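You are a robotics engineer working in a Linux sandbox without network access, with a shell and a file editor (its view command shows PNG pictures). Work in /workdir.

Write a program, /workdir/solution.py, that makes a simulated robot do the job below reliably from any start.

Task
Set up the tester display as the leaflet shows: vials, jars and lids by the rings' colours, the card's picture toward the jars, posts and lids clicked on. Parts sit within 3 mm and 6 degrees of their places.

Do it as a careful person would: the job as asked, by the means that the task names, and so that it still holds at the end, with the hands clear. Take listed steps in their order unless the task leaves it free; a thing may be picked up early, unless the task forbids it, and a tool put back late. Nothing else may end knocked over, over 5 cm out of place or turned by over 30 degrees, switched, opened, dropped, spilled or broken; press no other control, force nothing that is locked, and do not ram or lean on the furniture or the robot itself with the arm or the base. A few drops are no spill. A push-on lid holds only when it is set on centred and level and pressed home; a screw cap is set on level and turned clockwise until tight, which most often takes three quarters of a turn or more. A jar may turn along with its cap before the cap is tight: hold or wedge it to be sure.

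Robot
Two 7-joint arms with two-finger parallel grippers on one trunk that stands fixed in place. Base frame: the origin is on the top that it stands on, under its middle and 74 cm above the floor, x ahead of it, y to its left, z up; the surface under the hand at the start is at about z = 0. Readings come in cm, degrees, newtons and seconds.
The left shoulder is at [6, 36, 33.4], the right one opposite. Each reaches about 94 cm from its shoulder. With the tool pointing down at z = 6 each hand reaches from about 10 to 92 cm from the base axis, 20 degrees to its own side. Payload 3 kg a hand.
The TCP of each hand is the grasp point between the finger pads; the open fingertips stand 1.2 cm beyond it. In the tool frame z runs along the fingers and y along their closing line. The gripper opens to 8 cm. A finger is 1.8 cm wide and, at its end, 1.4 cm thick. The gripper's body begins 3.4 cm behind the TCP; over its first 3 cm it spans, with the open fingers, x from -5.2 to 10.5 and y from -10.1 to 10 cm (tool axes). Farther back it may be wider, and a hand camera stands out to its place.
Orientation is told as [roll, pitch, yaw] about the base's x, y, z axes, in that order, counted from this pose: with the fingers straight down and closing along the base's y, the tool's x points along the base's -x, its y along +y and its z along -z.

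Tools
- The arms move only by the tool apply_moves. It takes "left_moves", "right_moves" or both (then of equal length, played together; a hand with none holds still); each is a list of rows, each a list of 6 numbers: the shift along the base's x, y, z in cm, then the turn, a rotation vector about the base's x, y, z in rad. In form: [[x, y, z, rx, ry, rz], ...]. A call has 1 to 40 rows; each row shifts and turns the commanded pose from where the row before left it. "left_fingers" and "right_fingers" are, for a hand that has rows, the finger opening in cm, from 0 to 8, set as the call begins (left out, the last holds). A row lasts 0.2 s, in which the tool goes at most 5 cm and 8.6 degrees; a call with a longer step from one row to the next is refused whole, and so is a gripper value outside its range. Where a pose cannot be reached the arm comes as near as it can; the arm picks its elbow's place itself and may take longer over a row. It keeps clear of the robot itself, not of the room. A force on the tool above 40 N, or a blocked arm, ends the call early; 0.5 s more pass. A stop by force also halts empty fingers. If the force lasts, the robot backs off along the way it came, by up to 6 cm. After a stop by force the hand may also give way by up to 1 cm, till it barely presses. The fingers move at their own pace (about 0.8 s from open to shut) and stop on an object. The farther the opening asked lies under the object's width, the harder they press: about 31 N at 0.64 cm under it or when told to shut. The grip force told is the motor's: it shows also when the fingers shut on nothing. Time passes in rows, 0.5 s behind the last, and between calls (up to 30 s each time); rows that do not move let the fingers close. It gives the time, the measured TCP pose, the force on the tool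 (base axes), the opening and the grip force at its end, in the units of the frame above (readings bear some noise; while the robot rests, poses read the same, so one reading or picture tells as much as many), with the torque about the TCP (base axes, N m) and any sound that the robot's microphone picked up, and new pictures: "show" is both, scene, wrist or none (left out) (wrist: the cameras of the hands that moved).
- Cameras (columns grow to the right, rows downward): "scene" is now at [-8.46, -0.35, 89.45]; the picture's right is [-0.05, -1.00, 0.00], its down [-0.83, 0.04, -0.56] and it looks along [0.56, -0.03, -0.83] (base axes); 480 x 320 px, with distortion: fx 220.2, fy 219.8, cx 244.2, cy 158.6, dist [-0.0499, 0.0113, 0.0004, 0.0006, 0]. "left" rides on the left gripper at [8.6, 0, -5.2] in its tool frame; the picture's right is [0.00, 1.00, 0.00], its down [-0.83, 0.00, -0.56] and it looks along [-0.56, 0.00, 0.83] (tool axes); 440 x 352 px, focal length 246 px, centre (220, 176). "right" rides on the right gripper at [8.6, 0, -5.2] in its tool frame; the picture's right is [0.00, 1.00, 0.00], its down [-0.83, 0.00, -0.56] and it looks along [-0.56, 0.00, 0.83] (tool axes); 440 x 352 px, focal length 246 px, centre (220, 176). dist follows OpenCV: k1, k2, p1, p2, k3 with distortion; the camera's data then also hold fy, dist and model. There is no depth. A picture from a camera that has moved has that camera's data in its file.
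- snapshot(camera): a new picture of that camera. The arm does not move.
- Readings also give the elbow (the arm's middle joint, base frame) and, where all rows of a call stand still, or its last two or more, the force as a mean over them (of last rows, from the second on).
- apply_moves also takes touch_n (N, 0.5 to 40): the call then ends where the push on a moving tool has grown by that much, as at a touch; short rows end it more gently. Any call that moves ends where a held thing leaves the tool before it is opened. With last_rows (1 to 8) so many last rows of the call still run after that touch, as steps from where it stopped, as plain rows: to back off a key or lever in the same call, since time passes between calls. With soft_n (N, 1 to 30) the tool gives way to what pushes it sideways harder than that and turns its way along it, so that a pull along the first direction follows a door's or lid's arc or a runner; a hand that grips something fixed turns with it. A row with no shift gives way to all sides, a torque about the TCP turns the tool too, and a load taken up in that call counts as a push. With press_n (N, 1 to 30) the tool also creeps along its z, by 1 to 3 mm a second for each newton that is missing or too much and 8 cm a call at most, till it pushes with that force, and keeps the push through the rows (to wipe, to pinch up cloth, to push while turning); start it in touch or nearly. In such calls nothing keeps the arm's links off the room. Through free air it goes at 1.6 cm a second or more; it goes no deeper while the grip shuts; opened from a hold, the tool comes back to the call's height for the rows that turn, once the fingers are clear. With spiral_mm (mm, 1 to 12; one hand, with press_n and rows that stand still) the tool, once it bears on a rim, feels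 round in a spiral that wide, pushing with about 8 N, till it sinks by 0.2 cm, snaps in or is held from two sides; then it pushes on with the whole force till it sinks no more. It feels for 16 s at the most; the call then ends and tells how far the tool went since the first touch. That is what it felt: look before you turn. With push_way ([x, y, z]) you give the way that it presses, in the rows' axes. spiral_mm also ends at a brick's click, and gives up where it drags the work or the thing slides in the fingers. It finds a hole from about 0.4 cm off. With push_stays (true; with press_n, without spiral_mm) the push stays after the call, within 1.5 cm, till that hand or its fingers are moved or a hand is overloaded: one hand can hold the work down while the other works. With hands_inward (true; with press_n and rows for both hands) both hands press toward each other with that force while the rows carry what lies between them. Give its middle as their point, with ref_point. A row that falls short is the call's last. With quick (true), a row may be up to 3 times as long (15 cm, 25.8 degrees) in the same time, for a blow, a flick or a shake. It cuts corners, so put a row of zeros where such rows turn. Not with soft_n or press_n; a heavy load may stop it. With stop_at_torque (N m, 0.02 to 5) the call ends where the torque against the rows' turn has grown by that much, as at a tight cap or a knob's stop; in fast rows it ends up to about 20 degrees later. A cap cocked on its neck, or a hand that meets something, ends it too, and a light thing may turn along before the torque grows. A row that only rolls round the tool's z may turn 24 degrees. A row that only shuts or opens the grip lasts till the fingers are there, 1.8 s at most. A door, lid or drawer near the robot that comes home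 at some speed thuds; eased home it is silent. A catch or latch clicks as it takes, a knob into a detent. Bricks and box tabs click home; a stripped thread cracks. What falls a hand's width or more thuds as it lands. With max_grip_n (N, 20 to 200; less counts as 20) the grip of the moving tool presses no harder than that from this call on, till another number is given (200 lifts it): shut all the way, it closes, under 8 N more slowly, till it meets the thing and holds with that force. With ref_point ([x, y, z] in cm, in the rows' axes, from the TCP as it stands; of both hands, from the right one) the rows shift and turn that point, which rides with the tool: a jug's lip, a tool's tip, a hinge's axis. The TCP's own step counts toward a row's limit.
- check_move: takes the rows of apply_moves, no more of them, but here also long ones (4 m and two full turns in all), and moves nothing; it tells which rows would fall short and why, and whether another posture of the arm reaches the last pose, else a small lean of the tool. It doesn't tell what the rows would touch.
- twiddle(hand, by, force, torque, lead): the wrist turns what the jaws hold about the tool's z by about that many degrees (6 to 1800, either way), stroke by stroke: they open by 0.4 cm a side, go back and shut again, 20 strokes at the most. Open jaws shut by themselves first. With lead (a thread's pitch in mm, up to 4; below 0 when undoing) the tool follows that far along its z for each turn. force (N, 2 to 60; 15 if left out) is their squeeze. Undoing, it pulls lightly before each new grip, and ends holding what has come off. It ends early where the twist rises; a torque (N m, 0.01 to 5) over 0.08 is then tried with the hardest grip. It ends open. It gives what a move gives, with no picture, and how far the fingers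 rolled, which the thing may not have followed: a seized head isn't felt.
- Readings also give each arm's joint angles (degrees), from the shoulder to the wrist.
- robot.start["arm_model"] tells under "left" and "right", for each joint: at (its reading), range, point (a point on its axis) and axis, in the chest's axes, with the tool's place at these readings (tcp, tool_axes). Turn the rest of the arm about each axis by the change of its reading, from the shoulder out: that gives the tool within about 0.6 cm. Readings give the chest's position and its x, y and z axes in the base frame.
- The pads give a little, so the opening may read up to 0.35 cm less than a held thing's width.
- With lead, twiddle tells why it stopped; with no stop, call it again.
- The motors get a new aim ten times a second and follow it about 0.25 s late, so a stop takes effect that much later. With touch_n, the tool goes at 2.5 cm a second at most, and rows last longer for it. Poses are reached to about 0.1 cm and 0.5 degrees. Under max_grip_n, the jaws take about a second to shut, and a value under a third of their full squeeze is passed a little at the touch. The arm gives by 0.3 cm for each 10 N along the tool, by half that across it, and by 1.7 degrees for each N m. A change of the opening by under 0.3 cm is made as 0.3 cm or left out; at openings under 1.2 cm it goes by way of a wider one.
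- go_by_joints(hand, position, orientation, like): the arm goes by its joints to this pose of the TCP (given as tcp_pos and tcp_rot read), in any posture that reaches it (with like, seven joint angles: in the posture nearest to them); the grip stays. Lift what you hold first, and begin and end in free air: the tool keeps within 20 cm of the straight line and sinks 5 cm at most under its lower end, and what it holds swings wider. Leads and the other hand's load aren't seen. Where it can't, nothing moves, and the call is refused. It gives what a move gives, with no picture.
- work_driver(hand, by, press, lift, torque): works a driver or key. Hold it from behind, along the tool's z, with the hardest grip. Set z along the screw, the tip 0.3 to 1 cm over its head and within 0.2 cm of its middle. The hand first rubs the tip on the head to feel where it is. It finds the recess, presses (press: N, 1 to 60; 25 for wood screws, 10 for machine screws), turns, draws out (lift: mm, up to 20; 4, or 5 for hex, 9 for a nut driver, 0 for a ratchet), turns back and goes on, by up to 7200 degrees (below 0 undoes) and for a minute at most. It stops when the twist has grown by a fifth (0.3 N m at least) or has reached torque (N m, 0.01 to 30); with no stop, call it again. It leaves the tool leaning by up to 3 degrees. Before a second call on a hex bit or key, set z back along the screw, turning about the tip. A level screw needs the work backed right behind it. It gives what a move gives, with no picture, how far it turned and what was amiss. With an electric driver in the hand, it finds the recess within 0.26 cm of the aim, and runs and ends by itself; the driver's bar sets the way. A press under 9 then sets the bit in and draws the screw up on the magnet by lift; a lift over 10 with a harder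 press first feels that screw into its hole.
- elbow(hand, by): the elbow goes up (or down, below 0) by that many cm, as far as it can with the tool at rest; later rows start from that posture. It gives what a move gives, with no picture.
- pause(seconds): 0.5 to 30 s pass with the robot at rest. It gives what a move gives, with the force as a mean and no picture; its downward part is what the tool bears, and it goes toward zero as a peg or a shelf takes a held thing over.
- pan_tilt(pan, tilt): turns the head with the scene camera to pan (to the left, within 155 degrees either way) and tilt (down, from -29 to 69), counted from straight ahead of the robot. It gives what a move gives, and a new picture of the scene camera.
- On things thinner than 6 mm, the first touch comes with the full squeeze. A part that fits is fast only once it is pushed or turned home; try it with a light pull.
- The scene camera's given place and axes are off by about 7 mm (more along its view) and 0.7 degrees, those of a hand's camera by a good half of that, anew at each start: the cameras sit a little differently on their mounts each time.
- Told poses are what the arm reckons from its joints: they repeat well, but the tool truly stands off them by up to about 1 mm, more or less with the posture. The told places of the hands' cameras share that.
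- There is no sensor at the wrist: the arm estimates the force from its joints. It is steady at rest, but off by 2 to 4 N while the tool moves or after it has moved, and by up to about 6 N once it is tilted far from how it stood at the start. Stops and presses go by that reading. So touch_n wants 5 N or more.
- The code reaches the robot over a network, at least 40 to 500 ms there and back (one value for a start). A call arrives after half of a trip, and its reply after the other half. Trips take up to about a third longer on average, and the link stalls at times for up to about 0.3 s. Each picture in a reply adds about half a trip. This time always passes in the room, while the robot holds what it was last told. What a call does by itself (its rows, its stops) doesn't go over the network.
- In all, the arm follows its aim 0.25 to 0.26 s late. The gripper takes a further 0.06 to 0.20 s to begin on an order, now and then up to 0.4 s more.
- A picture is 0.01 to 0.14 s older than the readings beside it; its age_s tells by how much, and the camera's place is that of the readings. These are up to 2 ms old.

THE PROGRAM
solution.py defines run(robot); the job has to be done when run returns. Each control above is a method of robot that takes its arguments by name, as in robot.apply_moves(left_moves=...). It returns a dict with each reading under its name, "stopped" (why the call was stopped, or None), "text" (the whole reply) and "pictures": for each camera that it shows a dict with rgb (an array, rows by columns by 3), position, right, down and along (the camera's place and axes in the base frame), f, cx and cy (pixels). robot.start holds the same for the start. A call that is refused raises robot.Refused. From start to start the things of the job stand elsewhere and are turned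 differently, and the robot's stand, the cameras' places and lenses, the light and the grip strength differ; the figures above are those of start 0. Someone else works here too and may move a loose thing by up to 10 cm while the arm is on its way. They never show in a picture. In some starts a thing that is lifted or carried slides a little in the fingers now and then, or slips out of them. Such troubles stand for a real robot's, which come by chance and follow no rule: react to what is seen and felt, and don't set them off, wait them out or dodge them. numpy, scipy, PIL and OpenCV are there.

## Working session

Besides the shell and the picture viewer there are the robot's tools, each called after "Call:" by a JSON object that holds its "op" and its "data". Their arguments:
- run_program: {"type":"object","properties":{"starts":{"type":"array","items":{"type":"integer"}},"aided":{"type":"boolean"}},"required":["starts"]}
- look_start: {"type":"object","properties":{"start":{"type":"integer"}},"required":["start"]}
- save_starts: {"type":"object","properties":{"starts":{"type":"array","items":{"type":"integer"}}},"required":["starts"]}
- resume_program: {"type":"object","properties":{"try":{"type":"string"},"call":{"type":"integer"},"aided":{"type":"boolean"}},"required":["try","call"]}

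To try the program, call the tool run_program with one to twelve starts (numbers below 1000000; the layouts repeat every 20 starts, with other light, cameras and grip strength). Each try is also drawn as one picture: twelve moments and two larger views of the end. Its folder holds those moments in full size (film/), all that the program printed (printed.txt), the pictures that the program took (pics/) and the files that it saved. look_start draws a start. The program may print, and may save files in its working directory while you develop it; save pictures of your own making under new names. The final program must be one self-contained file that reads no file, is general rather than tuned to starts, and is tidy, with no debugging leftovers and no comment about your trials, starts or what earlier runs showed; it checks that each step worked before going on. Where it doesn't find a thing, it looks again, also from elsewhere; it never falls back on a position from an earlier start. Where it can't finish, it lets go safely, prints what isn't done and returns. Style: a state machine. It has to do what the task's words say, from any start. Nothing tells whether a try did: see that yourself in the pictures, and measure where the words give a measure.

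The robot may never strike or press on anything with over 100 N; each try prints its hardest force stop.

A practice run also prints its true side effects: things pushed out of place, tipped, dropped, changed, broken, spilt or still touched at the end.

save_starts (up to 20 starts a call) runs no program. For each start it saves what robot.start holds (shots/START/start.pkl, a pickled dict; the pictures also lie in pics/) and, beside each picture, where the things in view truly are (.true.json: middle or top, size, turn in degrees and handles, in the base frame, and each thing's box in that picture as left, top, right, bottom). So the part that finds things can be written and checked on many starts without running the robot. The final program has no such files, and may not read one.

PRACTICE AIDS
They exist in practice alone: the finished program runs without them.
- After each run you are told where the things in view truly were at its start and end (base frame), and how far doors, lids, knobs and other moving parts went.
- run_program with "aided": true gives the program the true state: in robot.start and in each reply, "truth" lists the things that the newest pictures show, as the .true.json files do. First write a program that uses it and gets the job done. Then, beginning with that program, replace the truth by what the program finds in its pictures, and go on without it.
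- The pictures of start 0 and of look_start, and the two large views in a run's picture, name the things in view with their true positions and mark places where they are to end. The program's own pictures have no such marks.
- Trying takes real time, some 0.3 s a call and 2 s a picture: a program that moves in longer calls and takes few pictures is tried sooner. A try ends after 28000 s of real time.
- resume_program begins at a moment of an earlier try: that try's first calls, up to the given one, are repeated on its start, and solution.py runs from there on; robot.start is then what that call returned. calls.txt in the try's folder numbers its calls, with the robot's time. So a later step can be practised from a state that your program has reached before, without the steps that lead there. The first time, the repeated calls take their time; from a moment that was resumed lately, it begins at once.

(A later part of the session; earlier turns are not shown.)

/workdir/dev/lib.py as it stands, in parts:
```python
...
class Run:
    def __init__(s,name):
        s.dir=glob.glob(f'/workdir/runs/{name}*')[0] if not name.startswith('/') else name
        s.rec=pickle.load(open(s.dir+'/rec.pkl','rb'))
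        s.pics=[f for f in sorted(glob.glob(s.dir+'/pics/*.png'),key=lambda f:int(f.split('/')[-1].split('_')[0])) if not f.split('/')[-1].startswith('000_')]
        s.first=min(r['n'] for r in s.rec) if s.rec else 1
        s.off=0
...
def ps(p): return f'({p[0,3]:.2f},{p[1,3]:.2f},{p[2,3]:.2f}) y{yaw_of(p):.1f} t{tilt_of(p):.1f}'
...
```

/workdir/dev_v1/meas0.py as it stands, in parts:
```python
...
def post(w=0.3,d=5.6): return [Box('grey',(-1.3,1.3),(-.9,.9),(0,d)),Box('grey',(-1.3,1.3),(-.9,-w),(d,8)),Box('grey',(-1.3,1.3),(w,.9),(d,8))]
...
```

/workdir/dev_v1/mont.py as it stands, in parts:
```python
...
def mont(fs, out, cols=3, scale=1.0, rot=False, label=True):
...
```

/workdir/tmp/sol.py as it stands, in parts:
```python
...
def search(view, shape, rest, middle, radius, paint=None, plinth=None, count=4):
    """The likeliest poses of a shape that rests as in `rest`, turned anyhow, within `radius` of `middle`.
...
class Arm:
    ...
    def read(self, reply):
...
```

```bash
cd /workdir/dev && cat p6_plan.py
```

```text
# --------------------------------------------------------------------------------- planning


@dataclass(frozen=True)
class Grip:
    """Where the TCP is in the part's frame, how the hand is turned there, and the width it spans."""
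    z: float
    width: float
    x: float = 0.0
    heading: float = 0.0
    lean: float = 0.0
    aside: float = 0.0      # how far the TCP is off the part's axis, toward the side that the hand leans to
    cost: float = 0.0

    @property
    def pose(self):
        leaning = pose_of((-np.sign(self.lean) * self.aside, 0, 0), tool_axes(0, self.lean))
        return upright(self.x, 0, self.z, self.heading) @ leaning


def lying_grips(heights, width, aside, heading=0, leans=(48, -70, 43, -76, 55, 90, -90)):
    """Grips for a part that lies: from the side of its top, or else from straight above."""
    return [Grip(z, width, 0, heading, lean, aside, 1.0 + 0.1 * rank + 0.2 * place)
            for place, z in enumerate(heights) for rank, lean in enumerate(leans)]


GRIPS = {
    "post": [Grip(6.0, 1.8), Grip(6.0, 2.6, heading=90, cost=0.4), Grip(6.4, 1.8, lean=15, cost=0.6),
             *(Grip(6.2, 1.8, lean=lean, cost=0.8) for lean in both_ways(30)),
             *lying_grips([6.0], 1.8, 0.35), *lying_grips([6.0], 2.6, 0.72, heading=90)],
    "riser": [Grip(2.8, 4.4), *(Grip(4.3, 2.94, x, heading=90, cost=1.5) for x in both_ways(2.9)),
              *(Grip(4.45, 2.94, x, heading=90, lean=lean, cost=4.0) for x in both_ways(2.9) for lean in both_ways(20))],
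    "card": [Grip(7.2, 0.4), Grip(7.2, 0.4, heading=180)],
    "vial": [Grip(3.6, 2.2, lean=10), Grip(5.6, 1.44, lean=10, cost=0.6), Grip(3.9, 2.2, lean=-38, cost=0.9),
             *lying_grips([3.3, 4.0], 2.2, 0.55)],
    "jar": [Grip(2.35, 3.74, lean=8), Grip(2.45, 3.74, lean=16, cost=0.4), Grip(2.35, 3.74, cost=0.4),
            Grip(0.4, 3.74, lean=188), Grip(0.3, 3.74, lean=196, cost=0.4), Grip(0.4, 3.74, lean=180, cost=0.4),
            *lying_grips([2.6], 3.74, 0.6, leans=(-60, 33)), *lying_grips([1.4], 3.74, 0.6, leans=(90, -90, 120, -120))],
    "lid": [Grip(1.5, 3.76, lean=8), Grip(1.6, 3.76, lean=16, cost=0.4), Grip(1.45, 3.76, cost=0.4),
            Grip(-0.2, 3.76, lean=188), Grip(-0.3, 3.76, lean=196, cost=0.4), Grip(-0.15, 3.76, lean=180, cost=0.4),
            *(Grip(0.1, 3.76, lean=lean, aside=0.5, cost=1.0) for lean in (-150, 150, -135, 135)),
            *lying_grips([1.7], 3.76, 0.3, leans=(33, -55)), *lying_grips([0.9], 3.76, 0.6, leans=(90, -90))]}
SINKS = {"post": 0.93, "riser": 1.15, "card": 1.8, "vial": 1.2, "jar": 0.77, "lid": 0.7}    # how deep each goes in
CLICKS = ("post", "lid")
WIDE_PLAY, CLOSE_PLAY = 1.3, 0.6    # by how much the fingers open beyond a part's width
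MOST_SLIDE = 3.5                    # how far a part can slide in the fingers and still be held
MEETING = (54.0, 0.0, 38.0)         # where an overturned part passes from hand to hand
TAKINGS = {"jar": Grip(2.35, 3.74), "lid": Grip(1.5, 3.76)}     # and how it is taken there


@dataclass
class Plan:
    arm: Arm
    grip: Grip
    opening: float
    pick: np.ndarray        # tool poses
    place: np.ndarray
    cost: float


def clearance(shapes, tool, bodies, enough=2.0):
    """The least gap between shapes that ride on the tool and the bodies."""
    return min([enough] + [gap_between(shape, tool @ hold, *body, enough) for shape, hold in shapes for body in bodies])


def hand_shapes(opening):
    return [(HAND_BODY, np.eye(4)), (fingers_shape(opening), np.eye(4))]


def stance_cost(arm, tool, hand, bodies):
    """How awkward it is to have the hand at a pose: inf if it touches something or is out of reach."""
    lowest = [apply(tool, shape.skin)[:, 2].min() for shape, _ in hand]
    if lowest[0] < BOARD_TOP + 0.2 or lowest[1] < 0.05:
        return np.inf
    postures = [arm.solve(shifted(tool, lift * UP)) for lift in (0, 8)]
    if any(joints is None for joints in postures):
        return np.inf
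    gap = clearance(hand, tool, bodies)
    elbow, wrist = arm.forward(postures[0])[2][[3, 5]]
    forearm = np.linspace(elbow, wrist, 6)
    gap = min([gap] + [shape.distance(apply(inverse(pose), forearm)) - 7.5 for shape, pose in bodies if shape.radius > 15])
    if gap < 0.15:
        return np.inf
    return 1.5 * max(0.0, 1.3 - gap) ** 2 + max(0.0, 1 - min(map(arm.leeway, postures)) / 25) ** 2


def cheapest(options, cost_of, limit=np.inf):
    """Of (least cost, option) pairs, the one whose full cost is lowest and under the limit."""
    best = limit, None
    for least, option in sorted(options, key=lambda entry: entry[0]):
        if least >= best[0] - 0.02:
            break
        cost = least + cost_of(option)
        if cost < best[0]:
            best = cost, option
    return best


def shyness(thing, tool):
    """The cost of going about a step in the same way as when it went wrong."""
    return sum(1.5 * ramp(abs(wrap(heading_of(tool) - heading_of(old))), 60, 10)
               for old in thing.shunned if np.linalg.norm((tool - old)[:2, 3]) < 12)


def tools_for(thing, pose, hold):
    """The tool poses that put a thing at a pose, or at one that looks the same, with the hand above it."""
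    tools = [pose @ upright(0, 0, 0, spin) @ inverse(hold) for spin in range(0, 360, thing.shape.symmetry or 15)]
    return [tool for tool in tools if abs(tool[2, 1]) < 0.45 and tool[2, 2] < -0.2]


def needs_hand_over(thing, end, hold):
    """Whether a thing that is to stand upright is held by its underside."""
    return thing.kind in TAKINGS and min(hold[2, 2], end[2, 2]) > 0.6


def plan_hand_over(giver, hold, taking):
    """The cost, and the tool poses at which one hand holds out a part and the other takes it by its top."""
    part, hand = pose_of(MEETING, turn("x", 90 * np.sign(giver.shoulder[1]))), hand_shapes(taking.width + WIDE_PLAY)
    options = [(0, (part @ upright(0, 0, 0, spin) @ inverse(hold), part @ upright(0, 0, 0, spin + across) @ taking.pose))
               for spin in range(45, 360, 90) for across in (90, -90)]
    return cheapest(options, lambda tools: stance_cost(giver, tools[0], hand, [])
                    + stance_cost(giver.other, tools[1], hand, [(shape, tools[0]) for shape, _ in hand]))


def plan_place(world, arm, thing, end, hold, width):
    """The cost and the tool pose for setting a thing down at a pose; the camera best looks from the display's front."""
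    if needs_hand_over(thing, end, hold):
        cost, tools = plan_hand_over(arm, hold, TAKINGS[thing.kind])
        return cost, tools and tools[0]
    front, hand, bodies = yaw_of(world.plinth.pose) + 90, hand_shapes(width + CLOSE_PLAY), world.bodies(thing)
    options = [(0.3 * abs(wrap(heading_of(tool) - front)) / 90 * (not thing.shape.symmetry)
                + 5 * abs(tool[2, 1]) + shyness(thing, tool), tool) for tool in tools_for(thing, end, hold)]
    return cheapest(options, lambda tool: stance_cost(arm, tool, hand, bodies))


def plan_pick(world, arm, thing, start, grip, place, limit):
    """The cost, and the tool pose and opening, for taking a thing with little turning of the wrist till `place`."""
    wrist, sense, middle = arm.solve(place)[6], np.sign(arm.axes[6, 2]), arm.limits[6].mean()
    hands, bodies = {play: hand_shapes(grip.width + play) for play in (WIDE_PLAY, CLOSE_PLAY)}, world.bodies(thing)
    options = []
    for tool in tools_for(thing, start, inverse(grip.pose)):
        angle = wrist + sense * (arm.bearing_of(place) - heading_of(place) + heading_of(tool) - arm.bearing_of(tool))
        cost = 0.4 * abs(wrap(angle - middle) + middle - wrist) / 180 + 2 * abs(tool[2, 1]) + shyness(thing, tool)
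        options += [(cost + 2.0 * (play == CLOSE_PLAY), (tool, play)) for play in hands]
    return cheapest(options, lambda option: stance_cost(arm, option[0], hands[option[1]], bodies), limit)


def plan_transfer(world, arms, thing, start, end, places=None):
    """The best hand and grip for taking a thing from one pose to another, or None.

    `places` keeps the ways of setting it down for further calls with the same end.
    """
    best, places = None, {} if places is None else places
    for grip in GRIPS[thing.kind]:
        for arm in sorted(arms, key=lambda arm: np.linalg.norm(arm.shoulder - start[:3, 3])):
            least, limit = grip.cost + np.linalg.norm(arm.shoulder - start[:3, 3]) / 100, best.cost if best else np.inf
            if least >= limit or not tools_for(thing, start, inverse(grip.pose)):
                continue
            if (arm, grip) not in places:
                places[arm, grip] = plan_place(world, arm, thing, end, inverse(grip.pose), grip.width)
            place_cost, place = places[arm, grip]
            if place is not None:
                pick_cost, pick = plan_pick(world, arm, thing, start, grip, place, limit - least - place_cost)
                if pick is not None:
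                    best = Plan(arm, grip, grip.width + pick[1], pick[0], place, least + place_cost + pick_cost)
    return best


def plan_detour(world, arms, thing, spots):
    """A pose at one of the spots, stood up if need be, from which a thing can go on to its seat; or None."""
    rest, bodies, places = thing.resting_pose(), world.bodies(thing), {}
    lies = tilt_of(rest) > 45
    settling = np.radians(wrap(tilt_of(rest), 90)) * unit(np.cross(rest[:3, 2], UP))
    settled = pose_of(axes=nudged(rest, [0, 0, 0, *settling])[:3, :3])
    settled = shifted(settled, -np.append(apply(settled, thing.shape.middle)[:2], apply(settled, thing.shape.skin)[:, 2].min()))

    def awkwardness(spot):
        room = min([9.0] + [shape.distance(apply(inverse(pose), spot[None])) for shape, pose in bodies])
        return np.linalg.norm(spot - thing.middle) / 10 - room

    def first_leg(pose):
        plan = plan_transfer(world, arms, thing, rest, pose)
        return plan.cost / 4 if plan else np.inf

    tried, best = [], (np.inf, None)
    for spot in sorted(spots, key=awkwardness):
        if len(tried) < 12 and best[0] > 2.0 and all(np.linalg.norm(spot - other) > 5 for other in tried):
            tried.append(spot)
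            poses = [upright(*spot, yaw) @ stance for stance in ([np.eye(4), settled] if lies else [settled])
                     for yaw in (range(0, 360, 30) if thing.shape.symmetry or lies else [0])]
            onward = [(plan_transfer(world, arms, thing, pose, thing.seat_pose(), places), pose) for pose in poses
                      if clearance([(thing.shape, np.eye(4))], pose, bodies) > 1.0]
            better = cheapest([(plan.cost, pose) for plan, pose in onward if plan], first_leg, best[0])
            best = best if better[1] is None else better
    return best[1]


def plan_look(world, arms, point, distance, lean, headings):
    """The hand and tool pose from which a camera sees a point, given (cost, heading) pairs."""
    options = []
    for cost, heading in headings:
        for more in (0, 15, 30):
            axes = tool_axes(heading, lean + more)
            tool = pose_of(point - axes @ apply(CAMERA_IN_TOOL, (0, -0.08 * distance, distance)), axes)
            options += [(cost + more / 10 + np.linalg.norm(arm.shoulder - point) / 50, (arm, tool)) for arm in arms]
    hand, bodies = hand_shapes(8), world.bodies()
    return cheapest(options, lambda option: 3 * stance_cost(*option, hand, bodies))[1]


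def plan_peek(world, arm, view, tried):
    """A tool pose near the first one tried from which the camera should see the plinth past the held part; or None."""
    plinth, hand, bodies = world.plinth, hand_shapes(arm.gap), world.bodies(world.plinth, arm.held)

    def cost_of(tool):
        ahead = copy(view)
        ahead.pose = tool @ inverse(arm.pose) @ view.pose
        in_hand = [(fingers_shape(arm.gap), tool), (arm.held.shape, tool @ arm.hold)]
        in_view = visible_outline(ahead, plinth.shape, plinth.pose, in_hand + bodies)[1]
        return stance_cost(arm, tool, hand, bodies) + 10 * max(0.0, 0.5 - in_view)

    heading = heading_of(tried[0])
    tools = [pose_of(tried[0][:3, 3] + turn("z", heading) @ step, axes)
             for step in product((0, -9, 9), (0, -9, 9), (0, 8)) for axes in (tried[0][:3, :3], tool_axes(heading))]
    return cheapest([(arm.miss(tool) / 20, tool) for tool in tools if all(apart(tool, old) > 4 for old in tried)], cost_of)[1]


def plan_opening(arm, width, bodies):
    """The widest opening for which the fingers have room where they are."""
    openings = width + CLOSE_PLAY + 0.5 * np.arange(5)
    room = np.minimum.accumulate([clearance(hand_shapes(opening)[1:], arm.pose, bodies, 0.55) for opening in openings])
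    return openings[room > room[0] - 0.05][-1]


def plan_route(arm, goal, bodies):
    """The lowest height at which the hand and its load, even if that slides, can cross to above a goal."""
    load = [(arm.held.shape, shifted(arm.hold, (0, 0, slide))) for slide in (0, MOST_SLIDE) if arm.held]
    shapes = hand_shapes(arm.gap) + load
    height, bodies = goal[2, 3], [body for body in bodies if body[0] not in (SHOULDER, NECK)]
    for tool in arm.line(arm.pose, goal, 2.0, 8.0):
        hangs = tool[2, 3] - min(apply(tool @ hold, shape.skin)[:, 2].min() for shape, hold in shapes)
        height = max(height, hangs + BOARD_TOP + 2.0)
        while height < FLYING_HEIGHT and clearance(shapes, raised(tool, height), bodies, 1.5) < 1.5:
            height += 1.0
    return height
```

```bash
cd /workdir/dev && python3 - <<'EOF'
from lib import *
fs=[]
for s,ns in ((2,(24,25,26)),(5,(19,20,24)),(24,(24,54,55))):
    R=Run(f'044_start{s}')
    fs+=[R.pics[n-1] for n in ns]
mont(fs,'/workdir/tmp/a.png',3)
EOF
sed -n 226,250p ../runs/044_start2/log.txt | cut -c1-150;  sed -n 232,250p ../runs/044_start24/log.txt | cut -c1-150
```

```text
[115   253s r 361] !! TROUBLE carry post practice drop
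[115   253s r 361] == recover post h6.61 off [-6.27 18.86]
[116   254s r 362]     apply l 1  [49.81, 13.36, 14.07] [-0.1, -0.3, -100.1] F [-0.1, 0.1, -0.4] g 0.0 J [13, 10, 14, 139, -4, 32, -70] ez 63.21  
[117   255s r 363]     apply l 1 {'left_fingers': 0.6} [49.81, 13.36, 14.07] [-0.1, -0.3, -100.1] F [0.0, 0.1, -0.4] g 0.59 J [13, 10, 14, 139, -4, 32
[118   258s r 365]     apply l 10  [49.85, 13.36, 34.07] [0.0, -0.3, -100.1] F [0.1, 0.5, -0.9] g 0.59 J [12, -10, 14, 128, 3, 61, -75] ez 65.88  
[118   258s r 365] == choose_part post 
[118   258s r 365] == find_parts post 
[119   262s r 368]     go_by l 0  [49.27, 12.47, 34.0] [-0.2, 17.9, 59.9] F [-0.8, 1.4, 0.3] g 0.59 J [19, -8, 3, 128, 20, 65, 73] ez 65.91  
[120   264s r 370]     apply l 2 {'left_fingers': 8.0} [49.32, 12.46, 29.73] [-0.2, 18.0, 59.9] F [-0.6, 0.0, 1.0] g 7.99 J [20, -6, 4, 131, 21, 59, 7
[121   264s r 370]     pic 26 left
[121   264s r 442]   find 26 post q0.00 v0.00 
[121   264s r 443]   find 26 teal vial q0.00 v0.00 
[122   295s r 467]     apply l 2  [49.28, 12.5, 33.98] [-0.2, 17.9, 59.9] F [0.0, -0.2, 1.0] g 7.99 J [19, -8, 3, 128, 20, 65, 73] ez 65.91  
[123   298s r 470]     go_by l 0  [42.02, 61.25, 42.04] [-0.2, -0.1, 35.2] F [0.0, -0.7, -0.4] g 7.99 J [-34, -22, -1, 128, 0, 73, 0] ez 65.8  
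[124   298s r 470]     pic 27 scene
[125   301s r 473]     go_by l 0  [47.28, 30.19, 34.03] [0.1, 17.8, 90.0] F [-0.6, -0.1, -0.1] g 7.99 J [1, -23, 1, 142, 20, 62, 81] ez 65.68  
[126   302s r 474]     apply l 1 {'left_fingers': 8.0} [47.26, 30.26, 31.26] [0.1, 17.9, 90.0] F [0.5, 0.0, 0.1] g 7.99 J [1, -22, 1, 145, 22, 58, 80]
[127   302s r 474]     pic 28 left
[127   302s r 499]   find 28 post q0.00 v0.00 
[127   302s r 499]   find 28 teal vial q0.00 v0.00 
[128   328s r 517]     apply l 1  [47.25, 30.23, 34.02] [0.1, 17.8, 90.0] F [-0.3, 0.4, -0.1] g 7.99 J [0, -23, 1, 142, 21, 62, 81] ez 65.7  
[129   331s r 520]     go_by l 0  [42.02, 61.24, 42.02] [-0.1, 0.0, 34.9] F [-0.1, -0.3, 0.0] g 7.99 J [-33, -22, -2, 128, 0, 73, 0] ez 65.78  
[130   336s r 524]     go_by r 0  [56.33, -28.7, 33.93] [0.2, 18.1, -180.0] F [-0.2, -0.7, -0.7] g 7.99 J [10, -15, -1, 140, -5, 37, -168] ez 66.09  
[131   337s r 525]     apply r 1 {'right_fingers': 8.0} [56.34, -28.7, 31.16] [0.2, 18.1, 179.9] F [-1.4, 0.8, 2.2] g 7.99 J [10, -13, -1, 142, -6, 33
[132   337s r 525]     pic 29 right
[115   273s r 388] !! TROUBLE carry post practice drop
[115   273s r 388] == recover post h6.64 off [-0.11  0.01]
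[116   274s r 389]     apply r 1  [46.05, -11.82, 13.99] [0.0, -0.1, 170.0] F [0.0, 1.7, 0.6] g 0.0 J [22, 6, 9, 144, -2, 30, -138] ez 63.9  
[117   275s r 390]     apply r 1 {'right_fingers': 0.6} [46.05, -11.82, 13.98] [0.0, -0.1, 170.0] F [0.0, 1.8, 0.6] g 0.6 J [22, 6, 9, 144, -2, 30, -1
[118   278s r 392]     apply r 10  [46.05, -11.81, 33.98] [0.0, -0.1, 170.0] F [1.0, 0.4, 0.6] g 0.6 J [25, -14, 6, 133, 2, 61, -140] ez 66.12  
[118   278s r 392] == choose_part post 
[118   278s r 392] == find_parts post 
[119   281s r 395]     go_by r 0  [46.0, -12.92, 34.0] [0.0, 17.9, 89.8] F [0.9, -0.2, 0.4] g 0.6 J [32, -9, 4, 126, -14, 74, -49] ez 65.9  
[120   283s r 396]     apply r 2 {'right_fingers': 8.0} [46.0, -12.89, 29.73] [0.2, 18.0, 89.8] F [0.5, -0.5, 1.5] g 8.0 J [32, -6, 4, 130, -15, 68, -
[121   283s r 397]     pic 26 right
[121   283s r 461]   find 26 post q0.00 v0.00 
[121   283s r 462]   find 26 teal vial q0.00 v0.00 
[122   315s r 484]     apply r 2  [45.99, -12.86, 33.98] [0.2, 17.9, 89.9] F [0.0, -0.2, 0.2] g 8.0 J [32, -9, 4, 126, -14, 74, -49] ez 65.88  
[123   318s r 486]     go_by r 0  [42.03, -61.24, 41.99] [0.2, 0.1, -35.1] F [-0.7, 0.8, 1.9] g 8.0 J [-34, -22, 0, 128, 0, 73, 0] ez 65.8  
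[124   318s r 487]     pic 27 scene
[125   323s r 491]     go_by l 0  [51.27, 21.96, 33.97] [0.0, 17.9, -179.9] F [-1.3, -2.8, 0.9] g 0.6 J [18, -21, 1, 145, -8, 39, -156] ez 65.9  
[126   325s r 492]     apply l 1 {'left_fingers': 8.0} [51.24, 21.99, 31.23] [0.0, 17.8, -179.8] F [-0.5, -2.3, 1.8] g 7.98 J [18, -18, 1, 147, -9, 35
[127   325s r 493]     pic 28 left
[127   325s r 521]   find 28 post q0.00 v0.00 
```

View /workdir/tmp/a.png

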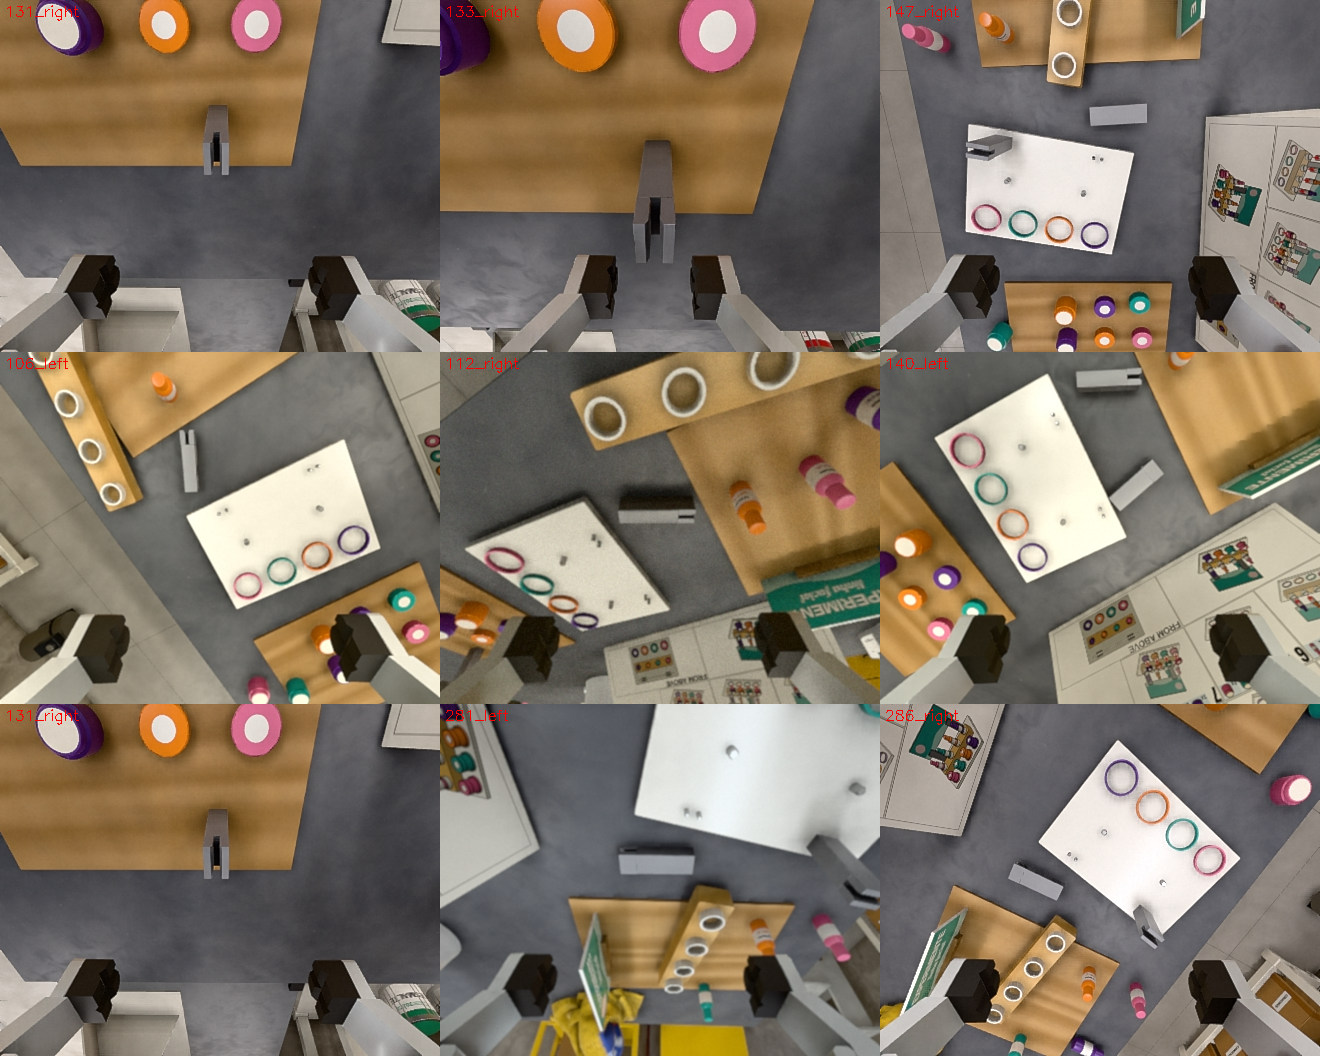

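```bash
cd /workdir && sed -i "s|s.dir=glob.glob(f'/workdir/runs/{name}\*')\[0\]|s.dir=sorted(glob.glob(f'/workdir/runs/{name}*'),key=len)[0]|" dev/lib.py; for d in runs/0[2-4]*; do [ -f $d/log.txt ] || continue; if ! grep -q "FORCED\|FLIP" $d/log.txt; then grep -H "TROUBLE.*\(left the tool\|slipped\)" $d/log.txt | cut -c1-110; fi; done; ls runs | wc -l; grep -l "FORCED DROP post" runs/*/log.txt
```

```text
runs/021_start58/log.txt:[ 65   134s r 129] !! TROUBLE carry post the right hand was stopped: stopped in row 1
runs/023_start25/log.txt:[413   701s r 768] !! TROUBLE carry teal lid the left hand was stopped: stopped in ro
runs/027_start40/log.txt:[ 90   177s r 215] !! TROUBLE carry post the right hand was stopped: stopped in row 3
runs/028_start42/log.txt:[184   311s r 350] !! TROUBLE grasp teal vial the right hand was stopped: stopped in 
runs/029_start53/log.txt:[221   459s r 541] !! TROUBLE carry pink vial the right hand was stopped: stopped in 
runs/029_start53/log.txt:[465  1105s r1408] !! TROUBLE carry purple lid the left hand was stopped: stopped in 
runs/029_start54/log.txt:[ 72   148s r 169] !! TROUBLE carry post the left hand was stopped: stopped in row 10
runs/029_start55/log.txt:[297   539s r 672] !! TROUBLE carry teal jar the left hand was stopped: stopped in ro
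runs/030_start63/log.txt:[296   584s r 784] !! TROUBLE grasp pink jar the left hand was stopped: stopped in ro
runs/030_start67/log.txt:[122   213s r 270] !! TROUBLE grasp riser the right hand was stopped: stopped in row 
runs/030_start67/log.txt:[368   627s r 819] !! TROUBLE carry purple lid the left hand was stopped: stopped in 
runs/032_start69/log.txt:[262   487s r 643] !! TROUBLE carry purple jar the left hand was stopped: stopped in 
runs/032_start74/log.txt:[156   363s r 485] !! TROUBLE carry card the left hand was stopped: stopped in row 4 
runs/032_start76/log.txt:[290   620s r 898] !! TROUBLE grasp teal jar the left hand was stopped: stopped in ro
runs/042_start91/log.txt:[ 80   154s r 203] !! TROUBLE carry post the left hand was stopped: stopped in row 15
runs/042_start91/log.txt:[243   793s r1321] !! TROUBLE carry post the right hand was stopped: stopped in row 1
runs/042_start91/log.txt:[358  1056s r1821] !! TROUBLE carry post the right hand was stopped: stopped in row 1
159
runs/025_start26/log.txt
runs/025_start27/log.txt
runs/025_start28/log.txt
runs/025_start30/log.txt
runs/026_start21/log.txt
runs/026_start23/log.txt
runs/026_start26/log.txt
runs/026_start27/log.txt
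runs/034_start41/log.txt
runs/034_start43/log.txt
runs/034_start45/log.txt
runs/034_start46/log.txt
runs/034_start50/log.txt
runs/038_start40/log.txt
runs/038_start44/log.txt
runs/038_start53/log.txt
runs/038_start54/log.txt
runs/038_start55/log.txt
runs/038_start57/log.txt
runs/038_start59/log.txt
runs/044_start13/log.txt
runs/044_start16/log.txt
runs/044_start2/log.txt
runs/044_start24/log.txt
runs/044_start5/log.txt
runs/044_start8/log.txt
```

```bash
cd /workdir/dev; nproc; cat > mkset.py <<'EOF'
from lib import *
import re
runs=[d.split('/')[-2] for d in glob.glob('/workdir/runs/0[2-4]*/log.txt') if re.search(r'TROUBLE carry post.*(drop|left the tool)',open(d).read())]
S=[]
for name in sorted(runs):
    lines=open(f'/workdir/runs/{name}/log.txt').read().splitlines()
    R=Run(name)
    if not R.rec: continue
    for i,l in enumerate(lines):
        if not re.search(r'TROUBLE carry post.*(drop|left the tool)',l): continue
        call=None; pics=[]; done=False
        for k in lines[i+1:]:
            if '== find_parts' in k and call is None: call=int(k[1:4])
            m=re.search(r'pic (\d+) (left|right)',k)
            if m: pics.append(int(m[1]))
            if '== carry post' in k: done=True; break
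        recs=[r for r in R.rec if r['n'] in pics and r['thing']=='post' and r['target'] and r['q']>0.5]
        last=recs[-1] if recs and done else None
        print(name,call,len(pics),done,last and ps(last['pose']),last and round(last['q'],2))
        S.append(dict(name=name,call=call,pics=pics,pose=last and last['pose']))
pickle.dump(S,open('/workdir/tmp/drops.pkl','wb'))
EOF
python3 mkset.py
```

```text
2
021_start58 68 3 True (11.13,18.52,0.65) y135.5 t0.3 0.82
025_start26 76 5 True (54.24,34.13,0.51) y63.0 t0.9 0.75
025_start26 129 3 True (40.93,45.06,0.62) y92.2 t0.1 0.75
025_start27 78 8 True (52.73,17.51,1.41) y170.4 t93.6 0.58
025_start27 149 41 False None None
025_start28 76 3 True (50.33,31.73,0.62) y-90.6 t0.1 0.87
025_start28 118 3 True (40.31,34.67,0.56) y89.7 t0.2 0.74
025_start30 75 3 True (56.36,19.89,0.58) y91.7 t0.6 0.75
025_start30 117 3 True (48.74,24.10,0.60) y118.0 t0.5 0.72
026_start21 80 3 True (54.35,25.08,0.60) y-111.2 t0.4 0.87
026_start21 123 4 True (42.07,34.13,1.51) y92.0 t90.3 0.91
026_start23 76 4 True (53.59,25.34,1.82) y141.0 t89.6 0.87
026_start23 122 3 True (42.48,17.82,0.53) y114.1 t0.4 0.69
026_start26 76 3 True (52.62,42.86,0.50) y83.2 t0.6 0.77
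026_start26 120 3 True (41.64,40.01,0.63) y-77.9 t0.2 0.83
026_start27 78 3 True (41.00,35.70,0.50) y93.0 t0.6 0.63
026_start27 97 12 True (71.44,-9.79,0.62) y99.6 t86.8 0.99
027_start40 94 3 True (41.25,35.45,0.58) y94.9 t0.4 0.9
029_start54 75 4 True (48.93,15.34,1.95) y131.7 t90.2 0.83
034_start41 85 3 True (48.77,16.39,0.54) y-61.3 t0.5 0.7
034_start43 110 14 True (41.93,29.13,0.63) y30.6 t0.7 0.79
034_start45 75 3 True (48.41,31.14,0.62) y-59.9 t0.2 0.76
034_start45 118 3 True (41.17,44.86,0.56) y-89.0 t0.1 0.88
034_start46 75 3 True (52.37,44.01,0.58) y-84.1 t0.0 0.97
034_start46 119 3 True (41.04,44.81,0.57) y-85.3 t0.2 0.9
034_start50 75 3 True (56.83,21.53,0.50) y-87.1 t0.5 0.75
038_start40 70 3 True (56.71,17.96,0.65) y-78.3 t0.5 0.89
038_start44 75 3 True (40.97,30.49,0.57) y90.1 t0.1 0.85
038_start53 78 3 True (40.87,35.44,0.53) y89.9 t0.2 0.9
038_start54 78 6 True (40.86,35.54,0.60) y89.7 t0.3 0.83
038_start54 111 4 True (42.94,23.68,0.59) y-93.1 t0.4 0.66
038_start55 104 3 True (41.05,45.60,0.56) y-90.2 t0.3 0.91
038_start57 75 3 True (51.49,39.44,0.57) y-84.4 t0.1 0.89
038_start57 120 3 True (48.03,31.94,0.61) y-61.6 t0.1 0.88
038_start59 78 4 True (41.01,30.43,0.58) y89.7 t0.0 0.85
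038_start59 102 3 True (40.81,30.42,0.58) y90.9 t0.1 0.93
042_start91 83 14 True (41.00,30.44,0.57) y90.3 t0.1 0.85
042_start91 246 3 True (45.28,-2.68,1.59) y7.6 t1.3 0.6
042_start91 None 0 False None None
044_start13 72 8 True (49.18,8.31,2.36) y12.0 t96.3 0.85
044_start13 161 3 True (50.02,25.03,0.63) y-16.5 t0.2 0.91
044_start16 72 3 True (46.91,9.39,-0.03) y34.6 t0.3 0.77
044_start16 129 13 True (58.81,-10.02,2.70) y29.0 t89.9 0.75
044_start2 76 3 True (57.98,15.99,-0.01) y-102.5 t0.2 0.76
044_start2 118 8 False None None
044_start24 75 3 True (59.73,-11.80,1.36) y-13.7 t0.8 0.78
044_start24 118 29 True (39.25,-18.36,0.86) y93.4 t89.2 0.8
044_start5 82 5 True (40.91,45.42,0.62) y90.5 t0.2 0.89
044_start5 111 26 True (58.00,-1.91,1.24) y33.9 t89.4 0.74
044_start8 72 3 True (51.36,34.80,0.66) y-97.2 t0.2 0.95
044_start8 115 3 True (40.18,34.96,0.54) y93.2 t0.2 0.92
```

```bash
cd /workdir/dev && python3 - <<'EOF'
from lib import *
fs=[]
for s,ns in (('044_start2',(26,28,33)),('044_start13',(18,19,20)),('044_start16',(28,29,38))):
    R=Run(s)
    fs+=[R.pics[n-1] for n in ns]
mont(fs,'/workdir/tmp/a.png',3)
EOF
grep -n "TROUBLE\|FORCED\|find.*post\|plan post\|detour" ../runs/044_start16/log.txt | cut -c1-170 | awk '/FORCED/{f++} f>1' | uniq -f4 | head -30;  grep -n "TROUBLE\|FORCED\|find.*post\|plan post\|detour" ../runs/044_start13/log.txt | cut -c1-170 | awk '/FORCED/{f++} f==1' | uniq -f4 | head -30
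```

```text
251:[126   344s r 583] FORCED DROP post 17 18
252:[126   344s r 583] !! TROUBLE carry post practice drop
258:[129   350s r 587] == find_parts post 
262:[132   356s r 655]   find 28 post q0.76 v1.00 (58.71,-9.99,2.68) y-82.1 t90.2
265:[132   356s r 707]   plan post (58.71,-9.99,2.68) y-82.1 t90.2 None 0.2s
271:[136   394s r 735]   find 29 post q0.98 v1.00 (58.85,-10.09,2.70) y-61.9 t90.4
273:[136   394s r 736]   plan post (58.85,-10.09,2.70) y-61.9 t90.4 None 0.5s
274:[136   394s r 736] == find_stopover post 
280:[140   406s r 756]   find 30 post q0.77 v1.00 (58.42,-9.84,3.45) y166.2 t89.4
281:[140   406s r 756]   plan post (58.83,-10.07,2.73) y-178.5 t90.3 None 0.2s
282:[140   406s r 756]   plan post (58.83,-10.07,2.73) y-178.5 t90.3 ('right', (6.0, 1.8, 0.0, 0.0, 0.0, 0.0, 0.0), 180, 170, np.float64(0.77)) 0.0s
283:[140   406s r 756]   plan post (58.83,-10.07,2.73) y-178.5 t90.3 ('right', (6.0, 1.8, 0.0, 0.0, 0.0, 0.0, 0.0), -150, 170, np.float64(1.03)) 0.0s
284:[140   406s r 756]   plan post (58.83,-10.07,2.73) y-178.5 t90.3 ('right', (6.0, 1.8, 0.0, 0.0, 0.0, 0.0, 0.0), 60, 170, np.float64(0.95)) 0.0s
285:[140   406s r 756]   plan post (58.83,-10.07,2.73) y-178.5 t90.3 ('right', (6.0, 1.8, 0.0, 0.0, 0.0, 0.0, 0.0), 90, 170, np.float64(0.89)) 0.0s
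286:[140   406s r 756]   plan post (58.83,-10.07,2.73) y-178.5 t90.3 ('right', (6.0, 1.8, 0.0, 0.0, 0.0, 0.0, 0.0), 120, 170, np.float64(0.82)) 0.0s
287:[140   406s r 756]   plan post (58.83,-10.07,2.73) y-178.5 t90.3 ('right', (6.0, 1.8, 0.0, 0.0, 0.0, 0.0, 0.0), 150, 170, np.float64(0.75)) 0.0s
288:[140   406s r 756]   plan post (58.83,-10.07,2.73) y-178.5 t90.3 ('right', (6.0, 1.8, 0.0, 0.0, 0.0, 0.0, 0.0), 180, 170, np.float64(0.77)) 0.0s
289:[140   406s r 756]   plan post (58.83,-10.07,2.73) y-178.5 t90.3 ('right', (6.0, 1.8, 0.0, 0.0, 0.0, 0.0, 0.0), -150, 170, np.float64(1.03)) 0.0s
290:[140   406s r 756]   plan post (58.83,-10.07,2.73) y-178.5 t90.3 ('right', (6.0, 1.8, 0.0, 0.0, 0.0, 0.0, 0.0), 60, 170, np.float64(0.95)) 0.0s
291:[140   406s r 756]   plan post (58.83,-10.07,2.73) y-178.5 t90.3 ('right', (6.0, 1.8, 0.0, 0.0, 0.0, 0.0, 0.0), 90, 170, np.float64(0.89)) 0.0s
292:[140   406s r 756]   plan post (58.83,-10.07,2.73) y-178.5 t90.3 ('right', (6.0, 1.8, 0.0, 0.0, 0.0, 0.0, 0.0), 120, 170, np.float64(0.82)) 0.0s
293:[140   406s r 756]   plan post (58.83,-10.07,2.73) y-178.5 t90.3 ('right', (6.0, 1.8, 0.0, 0.0, 0.0, 0.0, 0.0), 150, 170, np.float64(0.75)) 0.0s
294:[140   406s r 756]   plan post (58.83,-10.07,2.73) y-178.5 t90.3 ('right', (6.0, 1.8, 0, 0, 48, 0.35, 1.0), 78, 170, np.float64(1.97)) 0.1s
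295:[140   406s r 756]   plan post (58.83,-10.07,2.73) y-178.5 t90.3 None 0.1s
296:[140   406s r 756]   plan post (58.83,-10.07,2.73) y-178.5 t90.3 ('right', (6.0, 1.8, 0, 0, -70, 0.35, 1.1), -42, -10, np.float64(3.57)) 0.1s
297:[140   406s r 756]   plan post (58.83,-10.07,2.73) y-178.5 t90.3 ('right', (6.0, 1.8, 0, 0, -70, 0.35, 1.1), -12, -10, np.float64(3.2)) 0.1s
298:[140   406s r 757]   plan post (58.83,-10.07,2.73) y-178.5 t90.3 None 0.1s
301:[140   406s r 757]   plan post (58.83,-10.07,2.73) y-178.5 t90.3 ('right', (6.0, 1.8, 0, 0, -70, 0.35, 1.1), 108, -10, np.float64(3.21)) 0.1s
302:[140   406s r 757]   plan post (58.83,-10.07,2.73) y-178.5 t90.3 None 0.1s
303:[140   406s r 757]   plan post (58.83,-10.07,2.73) y-178.5 t90.3 ('right', (6.0, 1.8, 0, 0, -70, 0.35, 1.1), 168, -10, np.float64(2.53)) 0.0s
134:[ 69   151s r 179] FORCED DROP post 11 12
135:[ 69   151s r 179] !! TROUBLE carry post practice drop
141:[ 72   156s r 184] == find_parts post 
145:[ 75   160s r 201]   find 17 post q0.98 v0.99 (47.63,16.34,1.11) y12.1 t86.5
149:[ 75   160s r 202]   plan post (47.63,16.34,1.11) y12.1 t86.5 ('left', (6.0, 2.6, 0, 90, 48, 0.72, 1.0), -78, -79, np.float64(2.76)) 0.2s
150:[ 75   160s r 202]   plan post (40.93,35.64,0.34) y90.2 t0.5 ('right', (6.0, 1.8, 0.0, 0.0, 0.0, 0.0, 0.0), 90, 11, np.float64(1.39)) 0.1s
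156:[ 79   184s r 280]   find 18 post q0.00 v0.00 
157:[ 79   184s r 280] !! TROUBLE size_up post it is not where it was
162:[ 81   211s r 299] == find_parts post 
166:[ 84   218s r 347]   find 19 post q0.00 v0.00 
174:[ 90   257s r 433]   find 21 post q0.76 v1.00 (47.60,16.13,1.31) y11.9 t84.8
176:[ 90   257s r 471]   find 21 post q0.77 v1.00 (47.59,16.13,1.33) y11.9 t84.4
179:[ 90   257s r 472]   plan post (47.60,16.13,1.31) y11.9 t84.8 ('left', (6.0, 2.6, 0, 90, 43, 0.72, 1.2), -78, -79, np.float64(2.3)) 0.2s
180:[ 90   257s r 472]   plan post (41.03,35.60,0.42) y90.2 t0.5 ('right', (6.0, 1.8, 0.0, 0.0, 0.0, 0.0, 0.0), 90, 11, np.float64(1.39)) 0.1s
186:[ 94   292s r 513]   find 22 post q0.75 v1.00 (49.24,8.33,2.28) y-167.7 t95.7
188:[ 94   292s r 513]   plan post (49.24,8.33,2.28) y12.3 t95.7 None 0.2s
189:[ 94   292s r 513] == find_stopover post 
195:[ 98   314s r 530]   plan post (49.22,8.34,2.31) y12.1 t95.8 None 0.2s
196:[ 98   314s r 530]   plan post (49.22,8.34,2.31) y12.1 t95.8 ('right', (6.0, 1.8, 0.0, 0.0, 0.0, 0.0, 0.0), 0, 11, np.float64(0.63)) 0.0s
197:[ 98   314s r 530]   plan post (49.22,8.34,2.31) y12.1 t95.8 ('right', (6.0, 1.8, 0.0, 0.0, 0.0, 0.0, 0.0), 30, 11, np.float64(0.68)) 0.0s
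198:[ 98   314s r 530]   plan post (49.22,8.34,2.31) y12.1 t95.8 ('right', (6.0, 1.8, 0.0, 0.0, 0.0, 0.0, 0.0), 60, 11, np.float64(0.74)) 0.0s
199:[ 98   314s r 530]   plan post (49.22,8.34,2.31) y12.1 t95.8 ('right', (6.0, 1.8, 0.0, 0.0, 0.0, 0.0, 0.0), 90, 11, np.float64(0.81)) 0.0s
200:[ 98   314s r 530]   plan post (49.22,8.34,2.31) y12.1 t95.8 ('left', (6.0, 1.8, 0.0, 0.0, 0.0, 0.0, 0.0), -60, 11, np.float64(0.76)) 0.0s
201:[ 98   314s r 530]   plan post (49.22,8.34,2.31) y12.1 t95.8 ('right', (6.0, 1.8, 0.0, 0.0, 0.0, 0.0, 0.0), -30, 11, np.float64(0.7)) 0.0s
202:[ 98   314s r 530]   plan post (49.22,8.34,2.31) y12.1 t95.8 ('right', (6.0, 1.8, 0.0, 0.0, 0.0, 0.0, 0.0), 0, 11, np.float64(0.63)) 0.0s
203:[ 98   314s r 530]   plan post (49.22,8.34,2.31) y12.1 t95.8 ('right', (6.0, 1.8, 0.0, 0.0, 0.0, 0.0, 0.0), 30, 11, np.float64(0.68)) 0.0s
204:[ 98   314s r 530]   plan post (49.22,8.34,2.31) y12.1 t95.8 ('right', (6.0, 1.8, 0.0, 0.0, 0.0, 0.0, 0.0), 60, 11, np.float64(0.74)) 0.0s
205:[ 98   314s r 530]   plan post (49.22,8.34,2.31) y12.1 t95.8 ('right', (6.0, 1.8, 0.0, 0.0, 0.0, 0.0, 0.0), 90, 11, np.float64(0.81)) 0.0s
206:[ 98   314s r 530]   plan post (49.22,8.34,2.31) y12.1 t95.8 ('left', (6.0, 1.8, 0.0, 0.0, 0.0, 0.0, 0.0), -60, 11, np.float64(0.76)) 0.0s
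207:[ 98   314s r 530]   plan post (49.22,8.34,2.31) y12.1 t95.8 ('right', (6.0, 1.8, 0.0, 0.0, 0.0, 0.0, 0.0), -30, 11, np.float64(0.7)) 0.0s
```

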